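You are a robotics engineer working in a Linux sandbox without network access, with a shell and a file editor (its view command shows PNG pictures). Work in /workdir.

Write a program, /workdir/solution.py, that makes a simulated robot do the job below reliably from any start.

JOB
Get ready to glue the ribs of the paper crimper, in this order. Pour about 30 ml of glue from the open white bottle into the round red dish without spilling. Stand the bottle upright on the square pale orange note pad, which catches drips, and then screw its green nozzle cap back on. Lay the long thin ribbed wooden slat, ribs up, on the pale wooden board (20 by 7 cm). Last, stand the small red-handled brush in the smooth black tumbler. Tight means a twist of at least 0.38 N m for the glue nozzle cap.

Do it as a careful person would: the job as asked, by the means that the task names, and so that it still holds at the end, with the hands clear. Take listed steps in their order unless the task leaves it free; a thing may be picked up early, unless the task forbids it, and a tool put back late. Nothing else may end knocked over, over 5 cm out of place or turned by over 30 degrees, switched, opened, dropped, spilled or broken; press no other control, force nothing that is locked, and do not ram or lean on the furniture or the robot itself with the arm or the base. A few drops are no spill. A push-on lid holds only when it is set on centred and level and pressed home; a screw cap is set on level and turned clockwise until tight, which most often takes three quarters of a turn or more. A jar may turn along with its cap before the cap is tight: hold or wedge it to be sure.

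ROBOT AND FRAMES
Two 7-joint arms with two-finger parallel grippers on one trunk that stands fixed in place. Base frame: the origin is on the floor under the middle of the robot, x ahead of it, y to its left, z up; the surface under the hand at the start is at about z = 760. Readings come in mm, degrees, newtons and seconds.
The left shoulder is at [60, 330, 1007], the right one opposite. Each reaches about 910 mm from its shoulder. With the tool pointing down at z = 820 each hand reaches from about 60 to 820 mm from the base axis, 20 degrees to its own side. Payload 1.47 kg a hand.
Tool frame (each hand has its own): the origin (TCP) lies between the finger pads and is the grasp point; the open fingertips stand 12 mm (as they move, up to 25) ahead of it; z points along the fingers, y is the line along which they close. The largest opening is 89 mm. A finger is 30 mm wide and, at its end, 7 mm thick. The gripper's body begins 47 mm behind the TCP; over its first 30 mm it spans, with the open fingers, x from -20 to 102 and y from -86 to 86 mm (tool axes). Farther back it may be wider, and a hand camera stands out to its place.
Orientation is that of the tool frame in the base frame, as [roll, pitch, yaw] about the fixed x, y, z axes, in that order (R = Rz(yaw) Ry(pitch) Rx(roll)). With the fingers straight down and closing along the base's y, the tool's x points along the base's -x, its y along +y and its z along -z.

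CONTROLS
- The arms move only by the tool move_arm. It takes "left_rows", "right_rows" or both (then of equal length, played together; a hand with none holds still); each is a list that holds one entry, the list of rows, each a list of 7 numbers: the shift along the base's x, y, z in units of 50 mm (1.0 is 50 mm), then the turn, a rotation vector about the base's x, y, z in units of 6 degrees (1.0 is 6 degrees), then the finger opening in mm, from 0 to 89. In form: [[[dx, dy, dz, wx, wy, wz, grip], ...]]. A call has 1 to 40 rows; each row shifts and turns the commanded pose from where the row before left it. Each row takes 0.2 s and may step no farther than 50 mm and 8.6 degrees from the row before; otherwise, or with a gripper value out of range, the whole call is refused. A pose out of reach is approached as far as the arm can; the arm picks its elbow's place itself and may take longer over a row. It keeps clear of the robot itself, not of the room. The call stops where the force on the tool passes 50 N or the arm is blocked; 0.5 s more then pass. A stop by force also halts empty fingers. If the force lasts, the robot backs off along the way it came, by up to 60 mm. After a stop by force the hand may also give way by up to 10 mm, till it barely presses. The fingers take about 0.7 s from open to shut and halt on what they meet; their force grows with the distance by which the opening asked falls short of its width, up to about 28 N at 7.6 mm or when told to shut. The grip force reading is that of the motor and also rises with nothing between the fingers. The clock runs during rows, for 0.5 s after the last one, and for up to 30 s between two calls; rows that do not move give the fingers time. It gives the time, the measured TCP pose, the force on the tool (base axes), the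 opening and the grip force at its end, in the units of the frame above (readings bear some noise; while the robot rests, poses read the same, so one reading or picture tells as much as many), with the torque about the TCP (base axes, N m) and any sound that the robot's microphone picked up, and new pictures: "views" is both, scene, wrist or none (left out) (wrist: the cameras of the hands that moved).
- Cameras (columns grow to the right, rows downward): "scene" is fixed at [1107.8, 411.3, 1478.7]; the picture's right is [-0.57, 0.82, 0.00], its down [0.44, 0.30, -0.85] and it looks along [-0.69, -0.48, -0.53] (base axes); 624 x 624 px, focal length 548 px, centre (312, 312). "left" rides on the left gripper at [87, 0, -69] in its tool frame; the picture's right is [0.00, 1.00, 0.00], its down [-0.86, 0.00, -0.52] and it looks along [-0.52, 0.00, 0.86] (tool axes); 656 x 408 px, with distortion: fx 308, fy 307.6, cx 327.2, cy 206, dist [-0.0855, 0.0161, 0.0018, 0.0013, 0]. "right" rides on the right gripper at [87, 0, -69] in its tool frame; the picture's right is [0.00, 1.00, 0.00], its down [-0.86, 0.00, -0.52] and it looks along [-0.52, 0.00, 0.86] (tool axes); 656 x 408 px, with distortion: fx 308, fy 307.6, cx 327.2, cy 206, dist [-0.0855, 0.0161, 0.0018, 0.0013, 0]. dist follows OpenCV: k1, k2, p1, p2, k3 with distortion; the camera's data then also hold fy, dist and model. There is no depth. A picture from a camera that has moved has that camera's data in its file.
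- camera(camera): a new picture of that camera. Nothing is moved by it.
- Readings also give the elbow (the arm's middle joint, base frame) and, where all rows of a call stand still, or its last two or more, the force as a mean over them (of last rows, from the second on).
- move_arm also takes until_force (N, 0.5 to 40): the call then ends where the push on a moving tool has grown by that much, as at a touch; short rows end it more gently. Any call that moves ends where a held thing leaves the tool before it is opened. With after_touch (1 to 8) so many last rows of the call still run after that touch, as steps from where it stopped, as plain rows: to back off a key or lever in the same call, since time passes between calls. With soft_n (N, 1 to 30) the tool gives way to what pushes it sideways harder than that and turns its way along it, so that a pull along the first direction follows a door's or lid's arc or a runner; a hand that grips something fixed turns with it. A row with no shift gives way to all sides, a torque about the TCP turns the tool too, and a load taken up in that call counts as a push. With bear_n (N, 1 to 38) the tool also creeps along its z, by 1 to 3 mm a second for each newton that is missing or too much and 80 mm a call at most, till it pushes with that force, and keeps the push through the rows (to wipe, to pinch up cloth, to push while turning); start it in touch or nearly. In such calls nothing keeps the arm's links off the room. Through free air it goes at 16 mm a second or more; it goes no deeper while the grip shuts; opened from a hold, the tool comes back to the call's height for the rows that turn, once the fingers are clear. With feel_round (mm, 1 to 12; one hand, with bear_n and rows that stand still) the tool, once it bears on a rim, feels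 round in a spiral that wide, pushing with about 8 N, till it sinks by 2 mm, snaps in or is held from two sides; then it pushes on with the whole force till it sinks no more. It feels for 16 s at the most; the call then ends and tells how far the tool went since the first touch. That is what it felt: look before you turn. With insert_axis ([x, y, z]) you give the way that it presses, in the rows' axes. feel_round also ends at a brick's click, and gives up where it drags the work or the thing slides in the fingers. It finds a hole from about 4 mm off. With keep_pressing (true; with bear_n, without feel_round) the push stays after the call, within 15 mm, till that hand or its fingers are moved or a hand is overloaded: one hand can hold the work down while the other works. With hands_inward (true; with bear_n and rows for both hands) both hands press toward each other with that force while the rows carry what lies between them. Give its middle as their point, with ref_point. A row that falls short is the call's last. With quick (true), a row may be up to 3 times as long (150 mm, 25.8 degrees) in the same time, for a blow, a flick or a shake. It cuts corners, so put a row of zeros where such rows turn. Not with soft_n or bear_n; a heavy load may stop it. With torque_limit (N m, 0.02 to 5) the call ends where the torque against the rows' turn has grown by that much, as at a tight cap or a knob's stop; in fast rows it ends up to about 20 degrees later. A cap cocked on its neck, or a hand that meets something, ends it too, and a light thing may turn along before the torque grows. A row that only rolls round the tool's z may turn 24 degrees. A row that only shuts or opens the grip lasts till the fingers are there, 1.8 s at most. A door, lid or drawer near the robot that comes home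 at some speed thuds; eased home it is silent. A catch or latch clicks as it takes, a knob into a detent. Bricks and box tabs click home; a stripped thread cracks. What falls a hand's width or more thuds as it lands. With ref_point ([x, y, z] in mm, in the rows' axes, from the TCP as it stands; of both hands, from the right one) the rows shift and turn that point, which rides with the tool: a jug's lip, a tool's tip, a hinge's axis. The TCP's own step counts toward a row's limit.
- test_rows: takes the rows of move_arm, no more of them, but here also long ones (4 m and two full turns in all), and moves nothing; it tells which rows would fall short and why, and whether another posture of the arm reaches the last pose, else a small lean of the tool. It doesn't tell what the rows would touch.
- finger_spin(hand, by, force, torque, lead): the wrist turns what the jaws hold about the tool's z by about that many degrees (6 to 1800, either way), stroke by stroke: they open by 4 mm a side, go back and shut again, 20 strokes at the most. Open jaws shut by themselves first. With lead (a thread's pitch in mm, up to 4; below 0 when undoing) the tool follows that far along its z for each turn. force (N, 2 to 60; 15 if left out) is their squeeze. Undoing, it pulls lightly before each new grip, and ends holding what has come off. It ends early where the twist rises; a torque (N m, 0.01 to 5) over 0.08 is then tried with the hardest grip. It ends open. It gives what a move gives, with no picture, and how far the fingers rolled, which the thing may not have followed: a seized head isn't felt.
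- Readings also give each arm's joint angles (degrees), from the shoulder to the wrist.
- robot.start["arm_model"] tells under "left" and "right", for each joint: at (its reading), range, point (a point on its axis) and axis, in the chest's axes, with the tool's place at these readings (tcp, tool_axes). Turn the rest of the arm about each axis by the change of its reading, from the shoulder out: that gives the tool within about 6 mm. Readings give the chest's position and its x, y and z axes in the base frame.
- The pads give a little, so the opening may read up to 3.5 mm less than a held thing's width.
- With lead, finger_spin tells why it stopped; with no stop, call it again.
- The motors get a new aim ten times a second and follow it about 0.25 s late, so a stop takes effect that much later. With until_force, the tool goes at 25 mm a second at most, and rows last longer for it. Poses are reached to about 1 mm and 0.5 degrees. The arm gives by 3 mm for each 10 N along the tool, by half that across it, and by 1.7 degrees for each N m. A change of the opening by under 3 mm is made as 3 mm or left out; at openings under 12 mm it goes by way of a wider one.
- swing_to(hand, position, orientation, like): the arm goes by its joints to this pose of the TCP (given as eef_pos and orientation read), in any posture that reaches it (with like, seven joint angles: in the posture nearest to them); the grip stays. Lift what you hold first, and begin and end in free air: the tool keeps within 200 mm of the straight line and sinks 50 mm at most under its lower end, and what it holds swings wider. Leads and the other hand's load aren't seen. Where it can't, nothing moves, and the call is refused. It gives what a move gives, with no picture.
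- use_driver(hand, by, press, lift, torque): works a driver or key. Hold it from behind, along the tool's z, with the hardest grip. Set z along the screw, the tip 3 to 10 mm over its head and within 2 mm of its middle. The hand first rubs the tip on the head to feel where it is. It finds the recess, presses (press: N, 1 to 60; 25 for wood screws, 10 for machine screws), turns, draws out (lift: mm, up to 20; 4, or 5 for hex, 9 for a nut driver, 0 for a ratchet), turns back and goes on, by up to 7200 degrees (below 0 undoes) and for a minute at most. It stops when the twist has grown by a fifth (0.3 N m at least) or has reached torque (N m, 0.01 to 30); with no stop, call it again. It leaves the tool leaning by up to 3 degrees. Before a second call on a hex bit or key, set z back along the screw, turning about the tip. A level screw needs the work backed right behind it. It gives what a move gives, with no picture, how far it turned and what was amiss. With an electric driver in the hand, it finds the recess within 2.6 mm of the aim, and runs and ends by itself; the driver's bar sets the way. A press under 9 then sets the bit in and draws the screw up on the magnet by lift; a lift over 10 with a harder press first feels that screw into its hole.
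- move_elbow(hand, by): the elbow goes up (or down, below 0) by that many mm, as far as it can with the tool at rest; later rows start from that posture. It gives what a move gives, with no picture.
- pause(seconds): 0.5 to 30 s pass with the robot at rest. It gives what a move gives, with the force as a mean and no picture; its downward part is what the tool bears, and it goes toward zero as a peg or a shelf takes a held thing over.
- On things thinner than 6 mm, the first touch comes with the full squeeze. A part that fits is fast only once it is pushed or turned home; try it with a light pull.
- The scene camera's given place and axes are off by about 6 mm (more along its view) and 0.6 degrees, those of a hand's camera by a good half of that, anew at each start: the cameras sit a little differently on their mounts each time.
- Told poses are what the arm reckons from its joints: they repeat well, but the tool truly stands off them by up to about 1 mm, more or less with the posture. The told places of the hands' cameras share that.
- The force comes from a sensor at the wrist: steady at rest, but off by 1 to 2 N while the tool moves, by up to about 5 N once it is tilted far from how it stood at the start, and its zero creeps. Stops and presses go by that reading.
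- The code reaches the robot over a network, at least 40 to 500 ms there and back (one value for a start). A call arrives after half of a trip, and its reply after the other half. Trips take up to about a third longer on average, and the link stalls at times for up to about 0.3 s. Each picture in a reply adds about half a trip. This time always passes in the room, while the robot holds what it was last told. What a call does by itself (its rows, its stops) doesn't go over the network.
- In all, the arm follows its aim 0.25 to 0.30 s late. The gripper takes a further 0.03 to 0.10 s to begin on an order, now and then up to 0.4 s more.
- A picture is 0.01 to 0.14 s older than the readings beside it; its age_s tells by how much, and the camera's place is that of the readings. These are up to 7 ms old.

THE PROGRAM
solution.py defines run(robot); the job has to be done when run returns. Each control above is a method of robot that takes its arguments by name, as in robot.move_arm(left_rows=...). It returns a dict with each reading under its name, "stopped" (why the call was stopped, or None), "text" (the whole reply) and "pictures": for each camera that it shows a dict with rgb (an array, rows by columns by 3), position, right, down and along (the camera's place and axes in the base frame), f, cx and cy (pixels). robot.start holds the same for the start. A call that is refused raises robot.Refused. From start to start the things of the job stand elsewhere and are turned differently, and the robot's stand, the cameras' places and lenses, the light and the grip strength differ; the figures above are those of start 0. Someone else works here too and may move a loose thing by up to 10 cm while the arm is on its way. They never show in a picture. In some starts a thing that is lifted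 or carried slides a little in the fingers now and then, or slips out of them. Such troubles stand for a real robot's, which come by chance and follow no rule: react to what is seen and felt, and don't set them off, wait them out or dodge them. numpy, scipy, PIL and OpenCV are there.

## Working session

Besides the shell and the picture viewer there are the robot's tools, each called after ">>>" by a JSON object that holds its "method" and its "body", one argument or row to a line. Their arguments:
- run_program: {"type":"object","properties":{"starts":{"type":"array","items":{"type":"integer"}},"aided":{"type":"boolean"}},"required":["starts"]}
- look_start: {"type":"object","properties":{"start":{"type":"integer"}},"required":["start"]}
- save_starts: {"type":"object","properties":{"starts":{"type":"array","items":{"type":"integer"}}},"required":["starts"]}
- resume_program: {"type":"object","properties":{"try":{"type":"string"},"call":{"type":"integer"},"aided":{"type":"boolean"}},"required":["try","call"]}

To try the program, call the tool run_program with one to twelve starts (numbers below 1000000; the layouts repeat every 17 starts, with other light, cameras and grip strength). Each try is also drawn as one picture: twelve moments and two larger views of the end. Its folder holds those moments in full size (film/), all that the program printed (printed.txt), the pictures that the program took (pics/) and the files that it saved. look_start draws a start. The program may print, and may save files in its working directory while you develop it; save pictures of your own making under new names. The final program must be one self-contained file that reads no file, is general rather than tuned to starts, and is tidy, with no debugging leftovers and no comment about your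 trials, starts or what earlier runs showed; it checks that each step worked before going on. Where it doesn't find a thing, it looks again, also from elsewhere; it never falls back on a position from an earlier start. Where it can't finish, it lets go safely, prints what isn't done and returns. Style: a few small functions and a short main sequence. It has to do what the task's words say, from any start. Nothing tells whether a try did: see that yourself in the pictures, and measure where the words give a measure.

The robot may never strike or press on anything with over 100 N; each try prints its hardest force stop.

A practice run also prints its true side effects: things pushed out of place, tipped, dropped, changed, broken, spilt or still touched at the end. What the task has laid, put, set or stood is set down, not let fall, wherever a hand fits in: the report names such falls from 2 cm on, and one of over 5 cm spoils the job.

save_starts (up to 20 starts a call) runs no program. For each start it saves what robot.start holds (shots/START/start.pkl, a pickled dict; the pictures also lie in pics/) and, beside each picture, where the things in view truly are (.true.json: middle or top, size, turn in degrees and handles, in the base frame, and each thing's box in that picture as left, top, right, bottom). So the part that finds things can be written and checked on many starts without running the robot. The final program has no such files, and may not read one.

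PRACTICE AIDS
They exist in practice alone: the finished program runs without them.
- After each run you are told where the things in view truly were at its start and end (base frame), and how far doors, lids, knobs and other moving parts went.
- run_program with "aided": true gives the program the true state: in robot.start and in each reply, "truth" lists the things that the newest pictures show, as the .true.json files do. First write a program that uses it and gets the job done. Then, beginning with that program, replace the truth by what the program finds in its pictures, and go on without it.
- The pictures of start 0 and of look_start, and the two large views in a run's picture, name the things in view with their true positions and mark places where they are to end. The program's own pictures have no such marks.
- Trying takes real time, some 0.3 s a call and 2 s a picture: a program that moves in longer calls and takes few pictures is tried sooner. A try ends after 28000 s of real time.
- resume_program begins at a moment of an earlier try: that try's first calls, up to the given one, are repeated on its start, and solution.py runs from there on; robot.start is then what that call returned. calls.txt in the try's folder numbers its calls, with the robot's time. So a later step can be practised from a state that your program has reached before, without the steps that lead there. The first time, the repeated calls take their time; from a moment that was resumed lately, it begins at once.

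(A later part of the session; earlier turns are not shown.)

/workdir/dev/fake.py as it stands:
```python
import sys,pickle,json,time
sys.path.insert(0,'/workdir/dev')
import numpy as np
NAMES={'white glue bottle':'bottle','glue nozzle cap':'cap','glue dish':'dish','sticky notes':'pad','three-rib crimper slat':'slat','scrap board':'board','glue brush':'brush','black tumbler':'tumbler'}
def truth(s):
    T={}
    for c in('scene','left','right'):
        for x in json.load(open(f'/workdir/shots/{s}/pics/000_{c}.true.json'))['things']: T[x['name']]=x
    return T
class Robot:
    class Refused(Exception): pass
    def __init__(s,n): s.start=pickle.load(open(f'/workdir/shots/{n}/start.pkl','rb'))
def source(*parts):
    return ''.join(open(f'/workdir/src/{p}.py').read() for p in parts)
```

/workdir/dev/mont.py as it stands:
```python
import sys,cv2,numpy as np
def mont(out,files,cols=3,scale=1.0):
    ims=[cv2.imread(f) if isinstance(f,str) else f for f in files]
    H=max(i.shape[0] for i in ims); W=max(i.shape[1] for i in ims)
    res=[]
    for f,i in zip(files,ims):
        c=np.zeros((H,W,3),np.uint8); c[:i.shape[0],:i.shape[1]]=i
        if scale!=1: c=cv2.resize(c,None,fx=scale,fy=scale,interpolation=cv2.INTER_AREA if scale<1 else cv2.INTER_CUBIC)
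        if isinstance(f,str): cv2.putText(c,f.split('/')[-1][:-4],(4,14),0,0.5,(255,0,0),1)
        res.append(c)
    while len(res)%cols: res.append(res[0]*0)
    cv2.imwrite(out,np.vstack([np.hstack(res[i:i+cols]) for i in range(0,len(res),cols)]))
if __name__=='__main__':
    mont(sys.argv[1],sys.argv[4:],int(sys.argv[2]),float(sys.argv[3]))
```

```bash
cd /workdir && cat src/e_routes.py src/f_steps.py
```

```text
# ---------------------------------------------------------------- routes
# Each gives a function from free choices (numbers, or arrays of them) to a Route, and the values of those choices.

HEADINGS = np.arange(-180, 180, 10)
CAMERA = Pose(np.array([87.0, 0, -69]), turn_matrix(-31 * LEFT))
BOTTLE_HEIGHTS, BOTTLE_REACH = [0, 72, 108, 109, 126], [29, 29, 13, 15, 11.5]
NECK_TOP, CAP_SEAT = 126, 114
PAD_TOP, BOARD_TOP, TUMBLER_FLOOR, BRUSH_END = 10, 12, 5, 82.5
SAFE_TILT = 55
APPROACH = 100


def approach(pose, back=APPROACH):
    """The poses that lead from high above, and then along the fingers, to a grasp."""
    before = pose.back(back)
    return [before.at(np.maximum(before.position[..., 2], HOVER)), before, pose]


def transfer(bot, name, source, grasp, height, path, back, dislike):
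    """Takes a thing from its source unless it is held, lifts it, carries it along a path and leaves it at the end."""
    take = [] if name in bot.held else approach(source @ grasp)
    if name in bot.held:
        source, grasp = bot.where(name), bot.held[name].grasp
    carry = [pose @ grasp for pose in [source.at(TABLE + height)] + path]
    return Route(take, carry, approach(carry[-1], back)[1::-1], grasp, dislike)


def pouring(dish, heading, tilt):
    """The pose of the bottle with its lip over the dish's middle, as low as the dish's rim and the table allow."""
    heights = np.arange(NECK_TOP + 1)
    bulge = np.interp(heights, BOTTLE_HEIGHTS, BOTTLE_REACH) - BOTTLE_REACH[-1]
    sine, cosine = np.sin(np.radians(tilt)), np.cos(np.radians(tilt))
    behind, below = (NECK_TOP - heights) * sine - bulge * cosine, (NECK_TOP - heights) * cosine + bulge * sine
    lip = Pose(np.max(np.clip(109 - behind, 25, 58) + below) * UP, turn_matrix(tilt * LEFT))
    return dish.facing(heading) @ lip @ Pose(-np.array([BOTTLE_REACH[-1], 0, NECK_TOP]), np.eye(3))


def bottle_route(bot, by_dish):
    def route(side, skew, pitch, spout, stand):
        source, height = bot.where("bottle"), 150
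        source = source if "bottle" in bot.held else source.facing(source.yaw + side + skew)
        goal, path = bot.things["pad"].raised(PAD_TOP).facing(stand), []
        if by_dish:
            path = [pouring(bot.things["dish"], spout, tilt) for tilt in (0, SAFE_TILT, SAFE_TILT, 80, 105)]
            path[:2] = path[0].at(TABLE + height), path[1].raised(40)
            path += path[2::-1]
        turns = abs(wrap(spout - source.yaw)) + abs(wrap(stand - spout)) if by_dish else abs(wrap(stand - source.yaw))
        return transfer(bot, "bottle", source, Pose(56 * UP, attitude(0 * pitch, pitch)), height,
                        path + [goal.at(TABLE + height), goal], 70, (skew / 25) ** 2 + abs(pitch - 25) / 30 + turns / 600)
    return route, {"side": [0, 180], "skew": np.arange(-30, 31, 5), "pitch": [20, 25, 30, 35], "spout": HEADINGS, "stand": HEADINGS}


def hold_route(bot, sides=(0, 180)):
    """Holds the standing bottle low and by the fingertips, which leaves room above it for the other hand."""
    def route(side, skew, pitch):
        bottle, grasp = bot.things["bottle"], Pose(np.array([-10, 0, 52]), attitude(0 * pitch, pitch))
        return Route(approach(bottle.facing(bottle.yaw + side + skew) @ grasp), dislike=(skew / 12) ** 2 + abs(pitch - 15) / 3)
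    return route, {"side": sides, "skew": np.arange(-20, 21, 5), "pitch": [12, 15, 18]}


CAP_GRASP = Pose(26.5 * UP, attitude(0, 90))


def cap_route(bot):
    def route(heading):
        return transfer(bot, "cap", bot.things["cap"].facing(heading), CAP_GRASP, 200, [], 0, 0)
    return route, {"heading": HEADINGS}


def screw_route(bot, hold):
    """Comes down on the neck and makes a stroke, with the camera away from the holding hand's or straight over it."""
    def route(side):
        seat, heading = bot.things["bottle"].raised(CAP_SEAT), hold.yaw + side
        return Route(approach(seat.facing(heading + 45) @ CAP_GRASP) + [seat.facing(heading - 45) @ CAP_GRASP])
    return route, {"side": [0, 180]}


def slat_route(bot):
    def route(side, along, lean, end, slide, height):
        slat, board = bot.things["slat"], bot.things["board"]
        goal = board.facing(board.yaw + end) @ Pose(column(slide) * AHEAD + BOARD_TOP * UP, np.eye(3))
        grasp = Pose(column(along) * AHEAD + 24.5 * UP, attitude(0 * lean, 90 + lean))
        return transfer(bot, "slat", slat.facing(slat.yaw + side), grasp, height, [goal.at(TABLE + height), goal], 40,
                        (along / 60) ** 2 + (lean / 8) ** 2 + (slide / 15) ** 2 + height / 500)
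    return route, {"side": [0, 180], "along": np.arange(-80, 81, 10), "lean": [0, 0, 0, -6, 6, -12, 12], "end": [0, 180],
                   "slide": [0, 0, 0, -10, 10, -20, 20], "height": [50, 100, 150, 190]}


def brush_route(bot):
    """Takes the brush by its metal band and stands it up with the bristles on top."""
    def route(side, lean, heading):
        grasp = Pose(np.array([47, 0, 5]), attitude(side, 90 + np.where(side, -lean, lean))).back(20)
        goal = Pose(bot.things["tumbler"].position + (TUMBLER_FLOOR + BRUSH_END) * UP, attitude(heading, 0))
        goal = goal @ Pose(-5 * UP, np.eye(3))
        return transfer(bot, "brush", bot.things["brush"], grasp, 260, [goal.raised(150), goal], 50, abs(lean - 10) / 20)
    return route, {"side": [0, 180], "lean": [0, 5, 10, 15, 20, 25], "heading": HEADINGS}


def lookout_route(bot, hand, point):
    """Points a camera at a place, with a line of sight past the other arm and the tall things."""
    centres, radii = bot.hull(other_hand(hand))

    def route(heading, pitch, distance):
        eye = Pose(point, attitude(heading, pitch)).back(column(distance))
        sight = eye.place(np.linspace(0, distance - 90, 12, axis=-1)[..., None] * UP)
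        gap = np.minimum(ball_gap(sight, np.zeros(12), centres, radii), post_gap(sight, bot.posts(POSTS)).min(-1))
        return Route([eye @ CAMERA.inverse()], dislike=6 * lack(gap.clip(-20), 45) + distance / 400)
    return route, {"heading": HEADINGS, "pitch": [40, 50, 60], "distance": [330, 400, 470, 540, 610]}


# ---------------------------------------------------------------- looking about

STATIONS = np.array([(640, 170, 1030), (480, 150, 1030), (330, 250, 1030)])
PARKING = np.array([330, 500, 1100])
RESTS = {"bottle": [PAD_TOP], "slat": [BOARD_TOP]}
FOUND, SEEN = 0.4, 0.25


def go_to(bot, hand, position, pitch):
    def route(heading):
        return Route([Pose(position, attitude(heading, pitch))], dislike=abs(heading) / 30)
    bot.swing([hand], route, {"heading": np.arange(-20, 21, 10)}, count=200)


def park(bot, hand):
    place = PARKING * [1, bot.arms[hand].sign, 1]
    if length(bot.pose(hand).position - place) > 10:
        go_to(bot, hand, place, 90)


def survey(bot, spread=0):
    """Looks over the table with the free hands, from places that vary by spread, and notes where the things are."""
    free, views = [hand for hand in HANDS if not bot.load(hand)], []
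    for station in STATIONS:
        for side in HANDS:
            hand = side if side in free else other_hand(side)
            with suppress(Trouble):
                go_to(bot, hand, station * [1, bot.arms[side].sign, 1] + spread * RANDOM.uniform((-1, -1, 0), 1), 60)
                views.append(bot.view(hand))
    for hand in free:
        park(bot, hand)
    for name in MODELS:
        if name not in bot.held and not (name == "cap" and is_capped(bot)):
            fit = max((find(views, name, z=TABLE + z) for z in [0] + RESTS.get(name, [])), key=lambda fit: fit.score)
            if fit.score > FOUND:
                bot.things[name] = fit.pose
    bot.things["bottle"] = refine(views, MODELS["bottle"], bot.things["bottle"], (2, 2, 0, 0, 0, 60)).pose
    bot.clutter = clutter_distance(views, bot.posts(POSTS))


def watch(bot, hand, name):
    """Checks that a thing is still where it was, and notes its place more exactly."""
    fit = refine([bot.view(hand)], MODELS[name], bot.things[name], (9, 9, 0, 0, 0, 3))
    require(fit.score > SEEN, f"the {name} is not where it was")
    bot.things[name] = fit.pose


def watch_from_aside(bot, hand, name, height):
    """Has this free hand check the place of a thing that the working hand's own camera cannot see."""
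    bot.swing([hand], *lookout_route(bot, hand, bot.things[name].raised(height).position), count=400)
    watch(bot, hand, name)
    park(bot, hand)


def regard(bot, name):
    """Checks that a thing is still held, and notes how it sits in the fingers."""
    hand = bot.held[name].hand
    fit = refine([bot.view(hand)], MODELS[name], bot.where(name), (6, 0, 6, 0, 4, 0), 12)
    require(bot.width(hand) > GRIPS[name].least, f"the {name} has slipped out")
    if fit.score > SEEN:
        bot.held[name] = Held(hand, fit.pose.inverse() @ bot.pose(hand))


# ---------------------------------------------------------------- handling things

Grip = namedtuple("Grip", "opening least most flat")
GRIPS = {"bottle": Grip(OPEN, 36, 52, False), "cap": Grip(56, 26, 32, False),
         "slat": Grip(36, 16, 23, True), "brush": Grip(36, 12, 19, True)}


def touch_down(bot, hand, goal, slack=7):
    """Lowers a hand till it bears on something, which has to be at about the goal."""
    early = bot.move(hand, goal.raised(slack + 3), step=5, until_force=5)
    touched = not early and bot.move(hand, goal.raised(-slack), step=2, until_force=3)
    require(touched, f"the {hand} hand met something too soon" if early else f"the {hand} hand met nothing")


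def seize(bot, hand, name, route, choice):
    """Closes in on a thing, looking at it anew on the way, and shuts the fingers on it."""
    grip = GRIPS[name]
    for back in (APPROACH, 65, 35, 15 * grip.flat):
        watch(bot, hand, name)
        bot.grip[hand] = grip.opening
        bot.move(hand, route(**choice).take[-1].back(back), step=30)
    if grip.flat:
        touch_down(bot, hand, route(**choice).take[-1])
        bot.move(hand, bot.pose(hand).raised(2))
    bot.jaws(hand, 0)
    require(grip.least < bot.width(hand) < grip.most, f"the fingers did not close on the {name}")


def take(bot, name, route, options, hands=HANDS, count=600, **how):
    """Picks a thing up unless it is held, and lifts it; gives the hand and the choice for the rest of the route."""
    how.update(handled=name, opening=GRIPS[name].opening, count=count)
    if name in bot.held:
        _, hand, choice, *_ = bot.plans([bot.held[name].hand], route, options, swing=False, **how)[0]
    else:
        _, hand, choice, *_ = bot.swing(hands, route, options, **how)
        seize(bot, hand, name, route, choice)
        planned = route(**choice)
        bot.held[name] = Held(hand, planned.grasp @ planned.take[-1].inverse() @ bot.pose(hand))
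    bot.move(hand, route(**choice).carry[0], step=25)
    regard(bot, name)
    return hand, choice


def release(bot, hand, name, back):
    """Opens the fingers and draws them back."""
    bot.things[name] = bot.where(name)
    bot.held.pop(name, None)
    bot.jaws(hand, GRIPS[name].opening + 6 * GRIPS[name].flat)
    bot.move(hand, bot.pose(hand).back(back), step=20)


def clear_away(bot, hand):
    """Takes an empty hand up and to its side."""
    pose = bot.pose(hand)
    bot.move(hand, pose.at(max(pose.position[2], HOVER)))
    bot.jaws(hand, OPEN)
    park(bot, hand)


def offset(bot, name, base):
    """How far a thing is from the middle of its base, along and across that."""
    return abs((bot.things[base].inverse() @ bot.where(name)).position[:2])


# ---------------------------------------------------------------- the glue

DOSE, AFTERFLOW = 30.0, 1.5


def pour_glue(bot):
    if bot.glue > DOSE - 2 * AFTERFLOW:
        return
    route, options = bottle_route(bot, by_dish=True)
    hand, choice = take(bot, "bottle", route, options, count=1500, into="dish")

    def tip(tilt, lift=0, turn=6):
        pose = pouring(bot.things["dish"], choice["spout"], tilt).raised(lift)
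        bot.move(hand, pose @ bot.held["bottle"].grasp, step=25, turn=turn)

    bot.move(hand, route(**choice).carry[1], step=25, turn=6)
    over_dish = bot.pose(hand)
    try:
        for lift in (40, 0):
            tip(SAFE_TILT, lift)
            watch(bot, hand, "dish")
        regard(bot, "bottle")
        meter_out(bot, hand, tip)
    finally:
        tip(SAFE_TILT)
        bot.call("pause", seconds=3)
        tip(SAFE_TILT, 40)
        bot.move(hand, over_dish, step=25, turn=6)


def meter_out(bot, hand, tip):
    """Tilts the bottle on, ever more slowly, till the dish holds the dose."""
    tilt, amounts, dish = SAFE_TILT, [0, 0], bot.things["dish"]
    while min(amounts[-2:]) < DOSE - AFTERFLOW:
        require(tilt < 110, "no more glue comes out")
        tilt += 1.5 if not max(amounts) else 0.35
        tip(tilt, turn=0.5)
        view = bot.view(hand)
        dish = refine([view], RIM, dish, (3, 3, 2, 0, 0, 0), 16).pose
        amounts.append(glue_amount(view, dish))
        bot.glue = amounts[-1]


def is_on_pad(bot):
    return "bottle" not in bot.held and bot.things["bottle"].position[2] > TABLE + PAD_TOP / 2 and length(offset(bot, "bottle", "pad")) < 14


def stand_bottle(bot):
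    if is_on_pad(bot):
        return
    route, options = bottle_route(bot, by_dish=False)
    hand, choice = take(bot, "bottle", route, options)
    bot.move(hand, route(**choice).carry[-2], step=25, turn=6)
    regard(bot, "bottle")
    bot.move(hand, route(**choice).carry[-1].raised(50), step=25)
    touch_down(bot, hand, route(**choice).carry[-1])
    watch_from_aside(bot, other_hand(hand), "pad", PAD_TOP)
    require(length(offset(bot, "bottle", "pad")) < 10, "the bottle is not in the middle of the pad")
    release(bot, hand, "bottle", 70)
    bot.things["bottle"] = bot.things["bottle"].at(TABLE + PAD_TOP).facing(choice["stand"])
    watch(bot, hand, "bottle")
    require(is_on_pad(bot), "the bottle does not stand on the pad")
    clear_away(bot, hand)


# ---------------------------------------------------------------- the cap

TWIST = 0.5
AT_NECK = {"handled": "bottle", "opening": 40, "room": 15}


def is_capped(bot):
    return "cap" in bot.things and "cap" not in bot.held and bot.things["cap"].position[2] > TABLE + CAP_SEAT


def plan_holds(bot):
    """The ways for a free hand to hold the bottle so that the other can reach its neck, the best first."""
    found = []
    for hand, side in [(hand, side) for hand in HANDS for side in (0, 180) if not bot.load(hand)]:
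        with suppress(Trouble):
            route, options = hold_route(bot, [side])
            plan = bot.plans([hand], route, options, count=400, handled="bottle")[0]
            screw = bot.plans([other_hand(hand)], *screw_route(bot, route(**plan.choice).take[-1]), beside=plan.last, **AT_NECK)[0]
            found.append(plan._replace(cost=plan.cost + screw.cost))
    require(found, "the hands cannot both reach the bottle")
    return sorted(found, key=lambda plan: plan.cost)


def screw_cap(bot):
    capper = other_hand(plan_holds(bot)[0].hand)
    if not is_capped(bot):
        take(bot, "cap", *cap_route(bot), hands=[capper])
        park(bot, capper)
    hold = hold_route(bot)[0]
    _, holder, choice, *_ = bot.begin(hold, plan_holds(bot))
    seize(bot, holder, "bottle", hold, choice)
    watch(bot, holder, "bottle")
    capper = other_hand(holder)
    heading = bot.pose(holder).yaw + bot.swing([capper], *screw_route(bot, bot.pose(holder)), **AT_NECK).choice["side"]
    set_cap_on(bot, capper, heading + 45)
    tighten(bot, capper, heading)
    release(bot, capper, "cap", APPROACH)
    clear_away(bot, capper)
    release(bot, holder, "bottle", APPROACH)
    watch(bot, holder, "cap")
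    clear_away(bot, holder)


def set_cap_on(bot, hand, heading):
    for height in (45, 10):
        regard(bot, "cap")
        bot.move(hand, bot.things["bottle"].raised(NECK_TOP + height).facing(heading) @ bot.held["cap"].grasp, step=20)
        fit = refine([bot.view(hand)], RING, bot.things["bottle"], (5, 5, 0, 0, 0, 0))
        require(fit.score > SEEN / 2, "the bottle's neck does not show")
        bot.things["bottle"] = fit.pose
    touch_down(bot, hand, bot.things["bottle"].raised(CAP_SEAT + 2.5).facing(heading) @ bot.held["cap"].grasp, 5)


def tighten(bot, hand, heading):
    """Turns the cap clockwise, a quarter turn at a time, till it twice withstands the twist."""
    cap, grasp, stops = bot.where("cap"), bot.held.pop("cap").grasp, 0
    bot.things["cap"] = cap
    for _ in range(10):
        goal = (cap.facing(heading - 45) @ grasp).at(bot.pose(hand).position[2])
        stops = stops + 1 if bot.move(hand, goal, turn=2 if stops else 5, bear_n=5, torque_limit=TWIST) else 0
        bot.jaws(hand, 40)
        if stops == 2:
            bot.things["cap"] = bot.things["bottle"].raised(CAP_SEAT)
            return
        bot.move(hand, cap.facing(heading + 45) @ grasp)
        bot.jaws(hand, 0)
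    raise Trouble("the cap does not get tight")


# ---------------------------------------------------------------- the slat and the brush

def is_on_board(bot):
    return "slat" not in bot.held and bot.things["slat"].position[2] > TABLE + BOARD_TOP / 2 and all(offset(bot, "slat", "board") < (45, 12))


def lay_slat(bot):
    if is_on_board(bot):
        return
    route, options = slat_route(bot)
    hand, choice = take(bot, "slat", route, options)
    bot.move(hand, route(**choice).carry[-2], step=30)
    regard(bot, "slat")
    for height in (50, 20):
        watch(bot, hand, "board")
        bot.move(hand, route(**choice).carry[-1].raised(height), step=25)
    watch(bot, hand, "board")
    touch_down(bot, hand, route(**choice).carry[-1])
    release(bot, hand, "slat", APPROACH)
    bot.things["slat"] = bot.things["slat"].at(TABLE + BOARD_TOP).facing(bot.things["slat"].yaw)
    for name in ("slat", "board"):
        watch(bot, hand, name)
    require(is_on_board(bot), "the slat does not lie on the board")
    clear_away(bot, hand)


def stand_brush(bot):
    route, options = brush_route(bot)
    hand, choice = take(bot, "brush", route, options, into="tumbler")
    bot.move(hand, route(**choice).carry[-2], step=30)
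    regard(bot, "brush")
    touch_down(bot, hand, route(**choice).carry[-1], 10)
    watch_from_aside(bot, other_hand(hand), "tumbler", 125)
    require(length(offset(bot, "brush", "tumbler")) < 25, "the brush is not in the tumbler")
    release(bot, hand, "brush", 50)
    clear_away(bot, hand)


# ---------------------------------------------------------------- the job

STEPS = [(pour_glue, "pour the glue into the dish"), (stand_bottle, "stand the bottle on the pad"),
         (screw_cap, "screw the cap on"), (lay_slat, "lay the slat on the board"), (stand_brush, "stand the brush in the tumbler")]
ATTEMPTS = 6


def back_off(bot):
    """Takes the hands out of the work, the higher one first; what they still carry, they keep."""
    for hand in sorted(HANDS, key=lambda hand: -bot.pose(hand).position[2]):
        name, pose = bot.load(hand), bot.pose(hand)
        if name and bot.width(hand) < GRIPS[name].least:
            del bot.held[name]
        with suppress(Trouble):
            if bot.load(hand):
                bot.move(hand, pose.at(max(pose.position[2], HOVER + 50 * (name == "brush"))), step=25)
                continue
            bot.jaws(hand, np.clip(bot.width(hand) + 16, bot.grip[hand], OPEN))
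            if pose.position[2] < HOVER - 10:
                bot.move(hand, pose.back(70), step=20)
            clear_away(bot, hand)


def attempt(bot, step):
    """Tries a step till it has worked, with a new look at the table after each trouble."""
    for number in range(ATTEMPTS):
        try:
            if number or not bot.things:
                survey(bot, 15 * number)
            step(bot)
            return True
        except Trouble as trouble:
            print(f"{step.__name__}: {trouble}")
            back_off(bot)
    return False


def run(robot):
    bot = Bot(robot)
    for index, (step, _) in enumerate(STEPS):
        if not attempt(bot, step):
            print("Not done:", "; ".join(words for _, words in STEPS[index:]))
            return
    print(f"Done, with about {bot.glue:.0f} ml of glue in the dish.")
```

```bash
cd /workdir && cat src/z_dev.py src/x3.py; cat dev/r.py; cat dev/p4.py; ls runs; ls dev
```

```text
# ================= development logging
import pickle, sys, time, traceback
NAMES={'white glue bottle':'bottle','glue nozzle cap':'cap','glue dish':'dish','sticky notes':'pad','three-rib crimper slat':'slat','scrap board':'board','glue brush':'brush','black tumbler':'tumbler'}
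LOG=[]; TRUTH={}; STATE={}
def _note(rep):
    t=rep.get('truth')
    if t:
        for x in (t['things'] if isinstance(t,dict) else t): TRUTH[NAMES.get(x['name'],x['name'])]=dict(x,when=len(LOG))
def _stack(depth=2):
    f=sys._getframe(depth); out=[]
    while f and f.f_code.co_name not in('attempt','_run','run'):
        if f.f_code.co_name[0] not in '_<': out.append(f.f_code.co_name)
        f=f.f_back
    return '/'.join(out[::-1])
def _r(x,n=1): return np.round(np.asarray(x,float),n).tolist()
def say(*a): print(f"[{STATE.get('n',0):3d} t={STATE['bot'].reading['time']:6.1f}]",*a)
_call,_view,_refine,_find,_amount,_plans,_run=Bot.call,Bot.view,refine,find,glue_amount,Bot.plans,run
def _logged_call(self,control,**a):
    STATE['bot']=self; self.reading.pop('truth',None)
    try: _call(self,control,**a)
    except Trouble as e: STATE['n']=STATE.get('n',0)+1; say('REFUSED',_stack(),e); raise
    STATE['n']=STATE.get('n',0)+1; r=self.reading; _note(r)
    if control=='camera': return
    h=a.get('hand') or ('left' if 'left_rows' in a else 'right')
    extra=[l for l in r['text'].split('\n') if l and not l.startswith(('left','right','time','chest','stopped','taken'))]
    where=_stack()
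    if r['stopped'] or extra or where.endswith('jaws') and not self.grip[h] or 'tighten' in where:
        say(where,h,r[h+'_eef_pos'],r[h+'_orientation'],'F',r[h+'_contact_force'],'T',r[h+'_torque'],'w',r[h+'_width'],(r['stopped'] or '')[:90],*extra)
def _logged_view(self,hand):
    v=_view(self,hand)
    LOG.append(dict(n=STATE['n'],tag=_stack(),hand=hand,position=v.position,tool=tuple(self.pose(hand)),width=self.width(hand),time=self.reading['time'],
        truth={k:dict(x) for k,x in TRUTH.items()},things={k:tuple(p) for k,p in self.things.items()},held={k:(x.hand,tuple(x.grasp)) for k,x in self.held.items()},fits=[]))
    return v
CENTRE={'bottle':63,'cap':23,'dish':23,'pad':5,'slat':2.5,'board':6,'brush':5,'tumbler':62.5}
def _err(name,pose):
    if name not in TRUTH: return ''
    t=TRUTH[name]; c=pose.place(np.array([[0,0,CENTRE[name]]]))[0]
    tilt=np.degrees(np.arccos(np.clip(pose.axes[2,2],-1,1)))
    return f"err {_r(c-t['centre'])} yaw {wrap(pose.yaw-t['yaw'],YAWS.get(name,(1e-3,))[0]):.0f} tilt {tilt:.0f}/{t['tilt']}"+(' (old)' if t['when']<len(LOG)-1 else '')
def _logged_refine(views,model,pose,reach,*a,**k):
    fit=_refine(views,model,pose,reach,*a,**k); caller=sys._getframe(1).f_code.co_name
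    if caller not in('find','polish','view'):
        name=next((n for n,m in MODELS.items() if m is model),'dish' if model is RIM else 'bottle')
        d=pose.inverse()@fit.pose
        LOG[-1]['fits'].append((name,tuple(pose),tuple(fit.pose),fit.score,fit.count))
        if caller!='meter_out': say(_stack(),name,f'score {fit.score:.2f}/{fit.count:.0f} moved',_r(d.position),_r(turn_between(np.eye(3),d.axes),0),_err(name,fit.pose))
        else: STATE['rim']=f'rim {fit.score:.2f} {_r(fit.pose.position)}'
    return fit
def _logged_find(views,name,*a,**k):
    fit=_find(views,name,*a,**k); say('find',name,f'score {fit.score:.2f}/{fit.count:.0f}',_r(fit.pose.position,0),_r(fit.pose.yaw,0),_err(name,fit.pose)); return fit
def _logged_amount(view,dish):
    a=_amount(view,dish); b=STATE['bot']; up=b.where('bottle').axes[2,2]
    say(f'glue {a:.1f} tilt {np.degrees(np.arccos(up)):.1f}',STATE.get('rim'),TRUTH.get('bottle',{}).get('tilt','')); return a
def _logged_plans(self,*a,**k):
    STATE['bot']=self; p=_plans(self,*a,**k); w=_stack()
    if 'go_to' not in w or p[0].cost>2: say(w,f'plan {p[0].cost:.1f}',p[0].hand,{n:int(v) for n,v in p[0].choice.items()},_r(p[0].first,0))
    return p
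Bot.call,Bot.view,refine,find,glue_amount,Bot.plans=_logged_call,_logged_view,_logged_refine,_logged_find,_logged_amount,_logged_plans
def run(robot):
    _note(robot.start)
    try: _run(robot)
    except Exception: print(traceback.format_exc())
    pickle.dump(LOG,open('log.pkl','wb'))

STOP=23.5
def run(robot):
    bot=Bot(robot); STATE['bot']=bot; _note(robot.start)
    for n in MODELS:
        x=TRUTH[n]; bot.things[n]=Pose(np.array([*x['centre'][:2],TABLE]),upright(x['yaw']))
    for h in HANDS: park(bot,h)
    route, options = bottle_route(bot, True); hand, choice = take(bot, "bottle", route, options, count=1500, into="dish")
    dish=bot.things['dish']; spout=choice['spout']; aim=Pose(dish.position+0*level(spout),dish.axes)
    def tip(t,lift=0,turn=6,at=aim): bot.move(hand,pouring(at,spout,t).raised(lift)@bot.held['bottle'].grasp,step=25,turn=turn)
    def look():
        v=bot.view(hand); d=_refine([v],RIM,dish,(4,4,2,0,0,0),16).pose; return glue_amount(v,d)
    if STOP:
        bot.move(hand,route(**choice).carry[1],step=25,turn=6); tip(55,40); tip(72); t=72
        while t<100:
            t+=0.7; tip(t,turn=0.1)
            if look()>STOP: break
        tip(65); bot.call('pause',seconds=2); look(); tip(75); look(); tip(55); look(); tip(55,40)
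    dump=Pose(np.array([390,25,TABLE+40.]),dish.axes)
    tip(55,20,at=dump)
    for t in (80,95,110,120,130):
        try: tip(t,at=dump,turn=3)
        except Trouble as e: print(e)
    bot.call('pause',seconds=10); bot.view(hand); print(TRUTH['bottle'])
    pickle.dump(LOG,open('log.pkl','wb'))
import sys,glob,pickle,time; sys.path.insert(0,'/workdir/dev')
from fake import source
from mont import mont
import cam
exec(source('a_geometry','b_planner','c_vision','d_bot','e_routes','f_steps'))
np.set_printoptions(precision=2,suppress=True,linewidth=170)
def load(run):
    d=glob.glob(f'/workdir/runs/{run}*')[0]; L=pickle.load(open(d+'/log.pkl','rb')); F=sorted(glob.glob(d+'/pics/*.png'))
    F=[f for f in F if not f.split('/')[-1].startswith('000_')]
    assert len(F)==len(L),(len(F),len(L))
    for e,f in zip(L,F): e['file']=f; e['tool']=Pose(*e['tool'])
    return L
def view(e): return View(cam.load(e['file'][:-4]),e['position'],e['tool'],e['width'])
def lab(e):
    im=cv2.imread(e['file']); cv2.putText(im,f"{e['n']} {e['tag'][-45:]} {e['hand']}",(4,18),0,0.6,(255,0,0),2); return im
def draw(v,items,size=None,text='',crop=True):
    im=v.rgb[:,:,::-1].clip(0,255).astype(np.uint8); im[np.isnan(v.veil)]//=2; im[np.isnan(v.veil),0]+=60; H,W=im.shape[:2]; P=[]
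    for model,pose in items:
        eye=pose[1].T@(v.position-pose[0]); s=((eye-model.point)*model.front).sum(1)>0; b=((eye-model.point)*model.back).sum(1)>0
        P.append(v.project(pose[0]+model.point[s!=b]@pose[1].T))
    px=np.vstack(P); ok=(px[:,0]>0)&(px[:,0]<W)&(px[:,1]>0)&(px[:,1]<H); size=size or 300
    if not ok.any(): return np.zeros((size,size,3),np.uint8)
    lo,hi=px[ok].min(0),px[ok].max(0); c=(lo+hi)/2; half=(hi-lo).max()/2+14; k=size/2/half
    out=cv2.warpAffine(im,np.array([[k,0,size/2-k*c[0]],[0,k,size/2-k*c[1]]]),(size,size),flags=cv2.INTER_CUBIC)
    for pts,col in zip(P,[(255,0,255),(0,0,255),(255,255,0)]):
        for p in pts: cv2.circle(out,tuple(((p-c)*k*16+size*8).astype(int)),22,col,-1,cv2.LINE_AA,4)
    cv2.putText(out,text,(3,14),0,0.45,(255,255,255),3);cv2.putText(out,text,(3,14),0,0.45,(0,0,0),1); return out
if __name__=='__main__':
    L=load(sys.argv[1]); pat=sys.argv[2].split(',')
    sel=[e for e in L if any((p.isdigit() and e['n']==int(p)) or (not p.isdigit() and p in e['tag']) for p in pat)]
    mont('/workdir/my/m.png',[lab(e) for e in sel],int(sys.argv[3]),float(sys.argv[4]))
from fake import *
exec(source('a_geometry','b_planner','c_vision','d_bot','e_routes','f_steps'))
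def put(b,h,joints,w=None):
    b.reading[h+'_joint angles']=joints; t=b.arms[h].forward(joints[None])[0]
    b.reading[h+'_eef_pos']=t.position[0]; b.reading[h+'_orientation']=Rotation.from_matrix(t.axes[0]).as_euler('xyz',degrees=True)
    if w: b.reading[h+'_width']=w
def walk(b,h,poses):
    j=b.joints(h)[None]
    for g in poses:
        s=b.arms[h].forward(j)[0]; tr=turn_between(s.axes[0],g.axes)
        for k in np.linspace(0,1,14)[1:]:
            j,_=b.arms[h].follow(j,Pose(s.position+k*(g.position-s.position),(turn_matrix(k*tr)@s.axes[0])[None]),3)
    put(b,h,j[0])
def setup(s,jit=0):
    b=Bot(Robot(s)); T=truth(s)
    for k,n in NAMES.items():
        x=T[k]; b.things[n]=Pose(np.array([*x['centre'][:2],760.]),upright(x['yaw']))
    b.parked={}
    for h,sg in(('left',1),('right',-1)):
        pl=b.plans([h],lambda hd:Route([Pose(PARKING*[1,sg,1.],attitude(hd,90))]),{'hd':[0]},count=200)[0]
        put(b,h,pl.first); b.parked[h]=pl.first
    return b
def show(tag,f):
    t=time.time()
    try:
        pl=f()[0]; print(f'  {tag:7s} {time.time()-t:.1f}s cost {pl.cost:.2f} {pl.hand}',{k:int(v) for k,v in pl.choice.items()},pl.first.round().astype(int)); return pl
    except Trouble as e: print('  ',tag,'FAIL',time.time()-t)
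def repark(b):
    b.held.clear()
    for h in HANDS: put(b,h,b.parked[h],OPEN)
def layout(s):
    b=setup(s); t=b.things; print(s)
    r,o=bottle_route(b,True); pl=show('bottle',lambda:b.plans(HANDS,r,o,handled='bottle',into='dish',count=1500))
    if pl:
        R=r(**pl.choice); h=pl.hand; put(b,h,pl.first,40); walk(b,h,R.take+R.carry[:-2]); b.held['bottle']=Held(h,R.grasp)
        r,o=bottle_route(b,False); pl=show('stand',lambda:b.plans([h],r,o,swing=False,handled='bottle'))
    if pl:
        walk(b,h,r(**pl.choice).carry); g=other_hand(h)
        show('look',lambda:b.plans([g],*lookout_route(b,g,t['pad'].raised(10).position),count=400))
    t['bottle']=t['pad'].raised(10).facing(pl.choice['stand'] if pl else 0); repark(b)
    r,o=hold_route(b); pl=show('hold',lambda:plan_holds(b))
    if pl:
        h=pl.hand; g=other_hand(h)
        show('cap',lambda:b.plans([g],*cap_route(b),opening=56,handled='cap'))
        put(b,h,pl.first,40); walk(b,h,r(**pl.choice).take)
        show('cap2',lambda:b.plans([g],*cap_route(b),opening=56,handled='cap'))
        t.pop('cap'); show('screw',lambda:b.plans([g],*screw_route(b,b.pose(h)),handled='bottle',opening=40,room=15))
    repark(b)
    show('slat',lambda:b.plans(HANDS,*slat_route(b),opening=36,handled='slat'))
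    for d in(0,180):
        t['brush']=t['brush'].facing(t['brush'].yaw+d); r,o=brush_route(b); repark(b)
        pl=show('brush',lambda:b.plans(HANDS,r,o,opening=36,into='tumbler',handled='brush'))
        if pl:
            R=r(**pl.choice); h=pl.hand; put(b,h,pl.first,16); walk(b,h,R.take+R.carry); b.held['brush']=Held(h,R.grasp); g=other_hand(h)
            show('look',lambda:b.plans([g],*lookout_route(b,g,t['tumbler'].raised(125).position),count=400))
if __name__=='__main__':
    for s in map(int,sys.argv[1:]): layout(s)
002_start0
003_start8
004_start12
005_start12
006_start22
006_start23
007_start34
007_start35
007_start36
007_start37
007_start38
007_start41
007_start42
007_start43
007_start44
007_start45
007_start46
007_start47
008_start0
009_start0
010_start0
011_start0
base.py
cam.py
e1.py
e2.py
e3.py
e4.py
f1.py
f2.py
fake.py
g1.py
g2.py
kin.py
lg.py
mont.py
p1.py
p2.py
p3.py
p4.py
r.py
s1.py
t1.py
t2.py
t3.py
v0.py
v1.py
v10.py
v2.py
v3.py
v4.py
v5.py
v6.py
v7.py
v8.py
v9.py
```

```bash
cd /workdir && grep -n "screw_cap" runs/008_start0/printed.txt | head -60; cat runs/008_start0/calls.txt | sed -n '140,215p' | cut -c1-150
```

```text
126:[246 t= 201.6] screw_cap/plan_holds plan 8.2 left {'side': 0, 'skew': -15, 'pitch': 18} [73.0, 64.0, -44.0, 42.0, -18.0, 135.0, 119.0]
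127:[246 t= 201.6] screw_cap/plan_holds plan 3.2 right {'side': 180} [53.0, 21.0, -2.0, 82.0, 1.0, 77.0, -90.0]
128:[246 t= 201.6] screw_cap/plan_holds plan 0.5 right {'side': 0, 'skew': 0, 'pitch': 15} [75.0, 36.0, -72.0, 113.0, 96.0, 112.0, -131.0]
129:[246 t= 201.6] screw_cap/plan_holds plan 0.6 left {'side': 0} [127.0, -64.0, -63.0, 118.0, -54.0, 99.0, 51.0]
130:[246 t= 201.6] screw_cap/take/swing plan 0.2 left {'heading': -10} [62.0, 8.0, -15.0, 101.0, 2.0, 72.0, 36.0]
131:[248 t= 206.0] screw_cap/take/seize/watch cap score 0.51/32 moved [-1.1, 0.5, 0.0] [0.0, 0.0, -0.0] err [-1.8, 1.5, 0.0] yaw 0 tilt 0/0
132:[250 t= 208.7] screw_cap/take/seize/watch cap score 0.50/32 moved [0.9, -0.5, 0.0] [0.0, 0.0, -0.0] err [-1.0, 1.1, 0.0] yaw 0 tilt 0/0
133:[252 t= 209.9] screw_cap/take/seize/watch cap score 0.48/32 moved [0.4, -0.3, 0.0] [0.0, 0.0, -1.0] err [-0.6, 0.7, 0.0] yaw -0 tilt 0/0
134:[254 t= 211.1] screw_cap/take/seize/watch cap score 0.44/32 moved [0.4, -0.1, 0.0] [0.0, 0.0, -0.0] err [-0.2, 0.6, 0.0] yaw 0 tilt 0/0
135:[256 t= 214.0] screw_cap/take/seize/jaws left [409.6, -49.6, 786.7] [179.9, -0.1, -10.3] F [0.3, 0.0, 0.2] T [-0.01, 0.04, 0.0] w 29.2 
136:[258 t= 216.5] screw_cap/take/regard cap score 0.29/20 moved [-0.7, 0.0, -0.2] [-0.0, 0.0, -0.0] err [-1.1, 1.0, -1.0] yaw 0 tilt 0/0
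137:[259 t= 219.4] screw_cap/plan_holds plan 0.5 right {'side': 0, 'skew': 0, 'pitch': 15} [-17.0, 19.0, 38.0, 114.0, 68.0, 75.0, -126.0]
138:[259 t= 219.4] screw_cap/plan_holds plan 0.6 left {'side': 0} [73.0, -16.0, -39.0, 122.0, -11.0, 70.0, 15.0]
139:[261 t= 223.3] screw_cap/seize/watch bottle score 0.45/86 moved [-0.9, -0.9, 0.0] [0.0, 0.0, 2.0] err [0.2, 0.3, 0.0] yaw -7 tilt 0/0
140:[263 t= 225.3] screw_cap/seize/watch bottle score 0.58/71 moved [0.1, 0.2, 0.0] [0.0, 0.0, -0.0] err [0.0, 0.3, 0.0] yaw -7 tilt 0/0
141:[265 t= 226.5] screw_cap/seize/watch bottle score 0.56/69 moved [0.2, -0.1, 0.0] [0.0, 0.0, 0.0] err [0.1, 0.6, 0.0] yaw -7 tilt 0/0
142:[267 t= 227.7] screw_cap/seize/watch bottle score 0.52/66 moved [-0.2, 0.0, 0.0] [0.0, 0.0, 1.0] err [0.1, 0.4, 0.0] yaw -6 tilt 0/0
143:[269 t= 230.4] screw_cap/seize/jaws right [424.6, 117.7, 822.0] [-179.7, -75.1, 113.7] F [0.3, 0.0, -0.1] T [0.03, 0.03, 0.01] w 39.4 
144:[270 t= 230.4] screw_cap/watch bottle score 0.44/48 moved [-0.8, 1.0, 0.0] [0.0, 0.0, -1.0] err [-0.4, -0.7, 0.0] yaw -7 tilt 0/0
145:[270 t= 230.4] screw_cap/swing plan 1.0 left {'side': 0} [73.0, -16.0, -39.0, 122.0, -10.0, 70.0, 17.0]
146:[272 t= 232.6] screw_cap/set_cap_on/regard cap score 0.31/20 moved [-1.4, -0.0, 1.6] [0.0, 1.0, -0.0] err [-2.0, 1.3, -2.2] yaw 0 tilt 2/1
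147:[274 t= 234.8] screw_cap/set_cap_on bottle score 0.48/48 moved [1.0, -0.4, 0.0] [0.0, 0.0, 0.0] err [-0.5, 0.3, 0.0] yaw -7 tilt 0/0
148:[275 t= 234.8] screw_cap/set_cap_on/regard cap score 0.31/20 moved [-0.6, 0.0, -0.4] [-0.0, 0.0, -0.0] err [-2.4, 1.3, -2.7] yaw -0 tilt 0/1
149:[277 t= 236.2] screw_cap/set_cap_on bottle score 0.48/48 moved [-0.3, -0.5, 0.0] [0.0, 0.0, 0.0] err [0.1, 0.2, 0.0] yaw -7 tilt 0/0
150:[279 t= 238.8] screw_cap/set_cap_on/touch_down/move left [422.8, 125.1, 919.7] [179.9, -2.3, -21.4] F [0.1, 0.5, 0.9] T [-0.08, 0.04, 0.01] w 29.2 stopped in row 3 (left hand): the force on the tool changed by as much as was asked; the c
151:[280 t= 243.0] screw_cap/tighten/move left [421.3, 124.4, 919.4] [179.7, -1.6, -111.0] F [-0.4, -0.6, 3.8] T [0.06, 0.07, 0.02] w 29.2 
152:[281 t= 244.0] screw_cap/tighten/jaws left [420.7, 125.2, 917.2] [179.7, -1.6, -111.1] F [0.2, 0.5, 0.0] T [-0.07, 0.02, 0.01] w 40.5  heard: thud
153:[282 t= 247.1] screw_cap/tighten/move left [423.9, 125.4, 919.6] [180.0, -2.1, -21.4] F [0.6, 0.6, 0.2] T [-0.1, 0.08, 0.01] w 40.5 
154:[283 t= 248.5] screw_cap/tighten/jaws left [424.0, 125.4, 920.6] [180.0, -2.1, -21.3] F [0.3, 0.7, 3.4] T [-0.03, 0.12, 0.0] w 0.0 
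155:[284 t= 249.6] screw_cap/tighten/move left [423.4, 124.3, 920.7] [-180.0, -2.0, -25.8] F [0.6, 0.6, 1.0] T [-0.05, 0.09, 0.0] w 0.0 stopped in row 3 (left hand): the held thing left the tool; the commanded pose is now the 
156:[285 t= 250.8] screw_cap/tighten/jaws left [423.4, 124.4, 920.6] [-180.0, -2.0, -25.9] F [0.5, 0.3, 0.0] T [-0.05, 0.07, 0.01] w 40.1 
157:[286 t= 251.8] screw_cap/tighten/move left [422.9, 124.8, 919.5] [180.0, -2.0, -21.1] F [0.0, 0.7, 0.2] T [-0.11, 0.0, 0.0] w 40.1 
158:[287 t= 253.2] screw_cap/tighten/jaws left [423.2, 125.2, 920.4] [180.0, -2.0, -21.1] F [0.4, 0.7, 2.9] T [0.01, 0.11, 0.0] w 0.0 
159:[288 t= 255.4] screw_cap/tighten/move left [422.4, 123.7, 920.8] [179.6, -1.9, -34.1] F [0.6, 0.3, 1.0] T [0.02, 0.12, 0.01] w 0.0 stopped in row 9 (left hand): the held thing left the tool; the commanded pose is now the 
160:[289 t= 256.6] screw_cap/tighten/jaws left [422.4, 123.7, 920.7] [179.7, -1.9, -34.1] F [0.4, 0.3, -0.2] T [-0.05, 0.06, 0.0] w 40.1 
161:[297 t= 266.2] screw_cap/watch cap score 0.24/30 moved [-10.5, 0.5, 0.0] [0.0, 0.0, -1.0] err [25.8, 47.4, 136.0] yaw -0 tilt 0/113
162:screw_cap: the cap is not where it was
173:[319 t= 290.9] screw_cap/plan_holds plan 1.6 right {'side': 0, 'skew': 0, 'pitch': 15} [4.0, 24.0, 15.0, 102.0, 66.0, 87.0, -126.0]
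174:screw_cap: the hands cannot both reach the bottle
185:[339 t= 331.9] screw_cap/plan_holds plan 1.6 right {'side': 0, 'skew': 0, 'pitch': 15} [8.0, 24.0, 10.0, 102.0, 68.0, 89.0, -127.0]
186:screw_cap: the hands cannot both reach the bottle
197:[359 t= 372.1] screw_cap/plan_holds plan 6.4 left {'side': 0, 'skew': -20, 'pitch': 18} [82.0, 72.0, -71.0, 48.0, -1.0, 129.0, 107.0]
198:[359 t= 372.1] screw_cap/plan_holds plan 1.7 right {'side': 0, 'skew': 0, 'pitch': 15} [39.0, 21.0, -27.0, 108.0, 79.0, 95.0, -130.0]
199:screw_cap: the hands cannot both reach the bottle
210:[379 t= 416.5] screw_cap/plan_holds plan 4.5 left {'side': 0, 'skew': -20, 'pitch': 15} [77.0, 60.0, -41.0, 51.0, -23.0, 130.0, 120.0]
211:[379 t= 416.5] screw_cap/plan_holds plan 1.6 right {'side': 0, 'skew': 0, 'pitch': 15} [42.0, 18.0, -29.0, 112.0, 80.0, 92.0, -130.0]
212:screw_cap: the hands cannot both reach the bottle
223:[399 t= 462.2] screw_cap/plan_holds plan 9.9 left {'side': 0, 'skew': -20, 'pitch': 18} [78.0, 74.0, -72.0, 41.0, 1.0, 134.0, 107.0]
224:[399 t= 462.2] screw_cap/plan_holds plan 1.7 right {'side': 0, 'skew': 0, 'pitch': 15} [134.0, -79.0, -89.0, 111.0, -6.0, 52.0, -82.0]
225:screw_cap: the hands cannot both reach the bottle
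140 121.2 s camera
141 122.1 s move_arm
142 122.2 s camera
143 123.1 s move_arm
144 123.2 s camera
145 124.3 s move_arm
146 124.4 s camera
147 125.4 s move_arm
148 125.4 s camera
149 126.6 s move_arm
150 126.6 s camera
151 127.8 s move_arm
152 127.9 s camera
153 128.8 s move_arm
154 128.9 s camera
155 129.9 s move_arm
156 129.9 s camera
157 131.1 s move_arm
158 131.2 s camera
159 132.3 s move_arm
160 132.4 s camera
161 133.3 s move_arm
162 133.4 s camera
163 134.4 s move_arm
164 134.4 s camera
165 135.6 s move_arm
166 135.7 s camera
167 136.6 s move_arm
168 136.7 s camera
169 137.6 s move_arm
170 137.7 s camera
171 138.9 s move_arm
172 138.9 s camera
173 140.1 s move_arm
174 140.2 s camera
175 141.1 s move_arm
176 141.2 s camera
177 142.1 s move_arm
178 142.2 s camera
179 143.2 s move_arm
180 143.2 s camera
181 144.2 s move_arm
182 144.2 s camera
183 145.4 s move_arm
184 145.5 s camera
185 146.4 s move_arm
186 146.5 s camera
187 147.4 s move_arm
188 147.5 s camera
189 148.5 s move_arm
190 148.6 s camera
191 149.7 s move_arm
192 149.8 s camera
193 150.7 s move_arm
194 150.8 s camera
195 151.8 s move_arm
196 151.8 s camera
197 152.8 s move_arm
198 152.9 s camera
199 154.0 s move_arm
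200 154.1 s camera
201 155.0 s move_arm
202 155.1 s camera
203 156.2 s move_arm
204 156.3 s camera
205 157.3 s move_arm
206 157.3 s camera
207 158.3 s move_arm
208 158.4 s camera
209 159.3 s move_arm
210 159.4 s camera
211 160.3 s move_arm
212 160.4 s camera
213 161.3 s move_arm
214 161.4 s camera
215 162.6 s move_arm
```

```bash
cd /workdir/dev && export OMP_NUM_THREADS=1 OPENBLAS_NUM_THREADS=1 && python r.py 008 screw_cap 3 0.8 && echo ok
```

```text
ok
```

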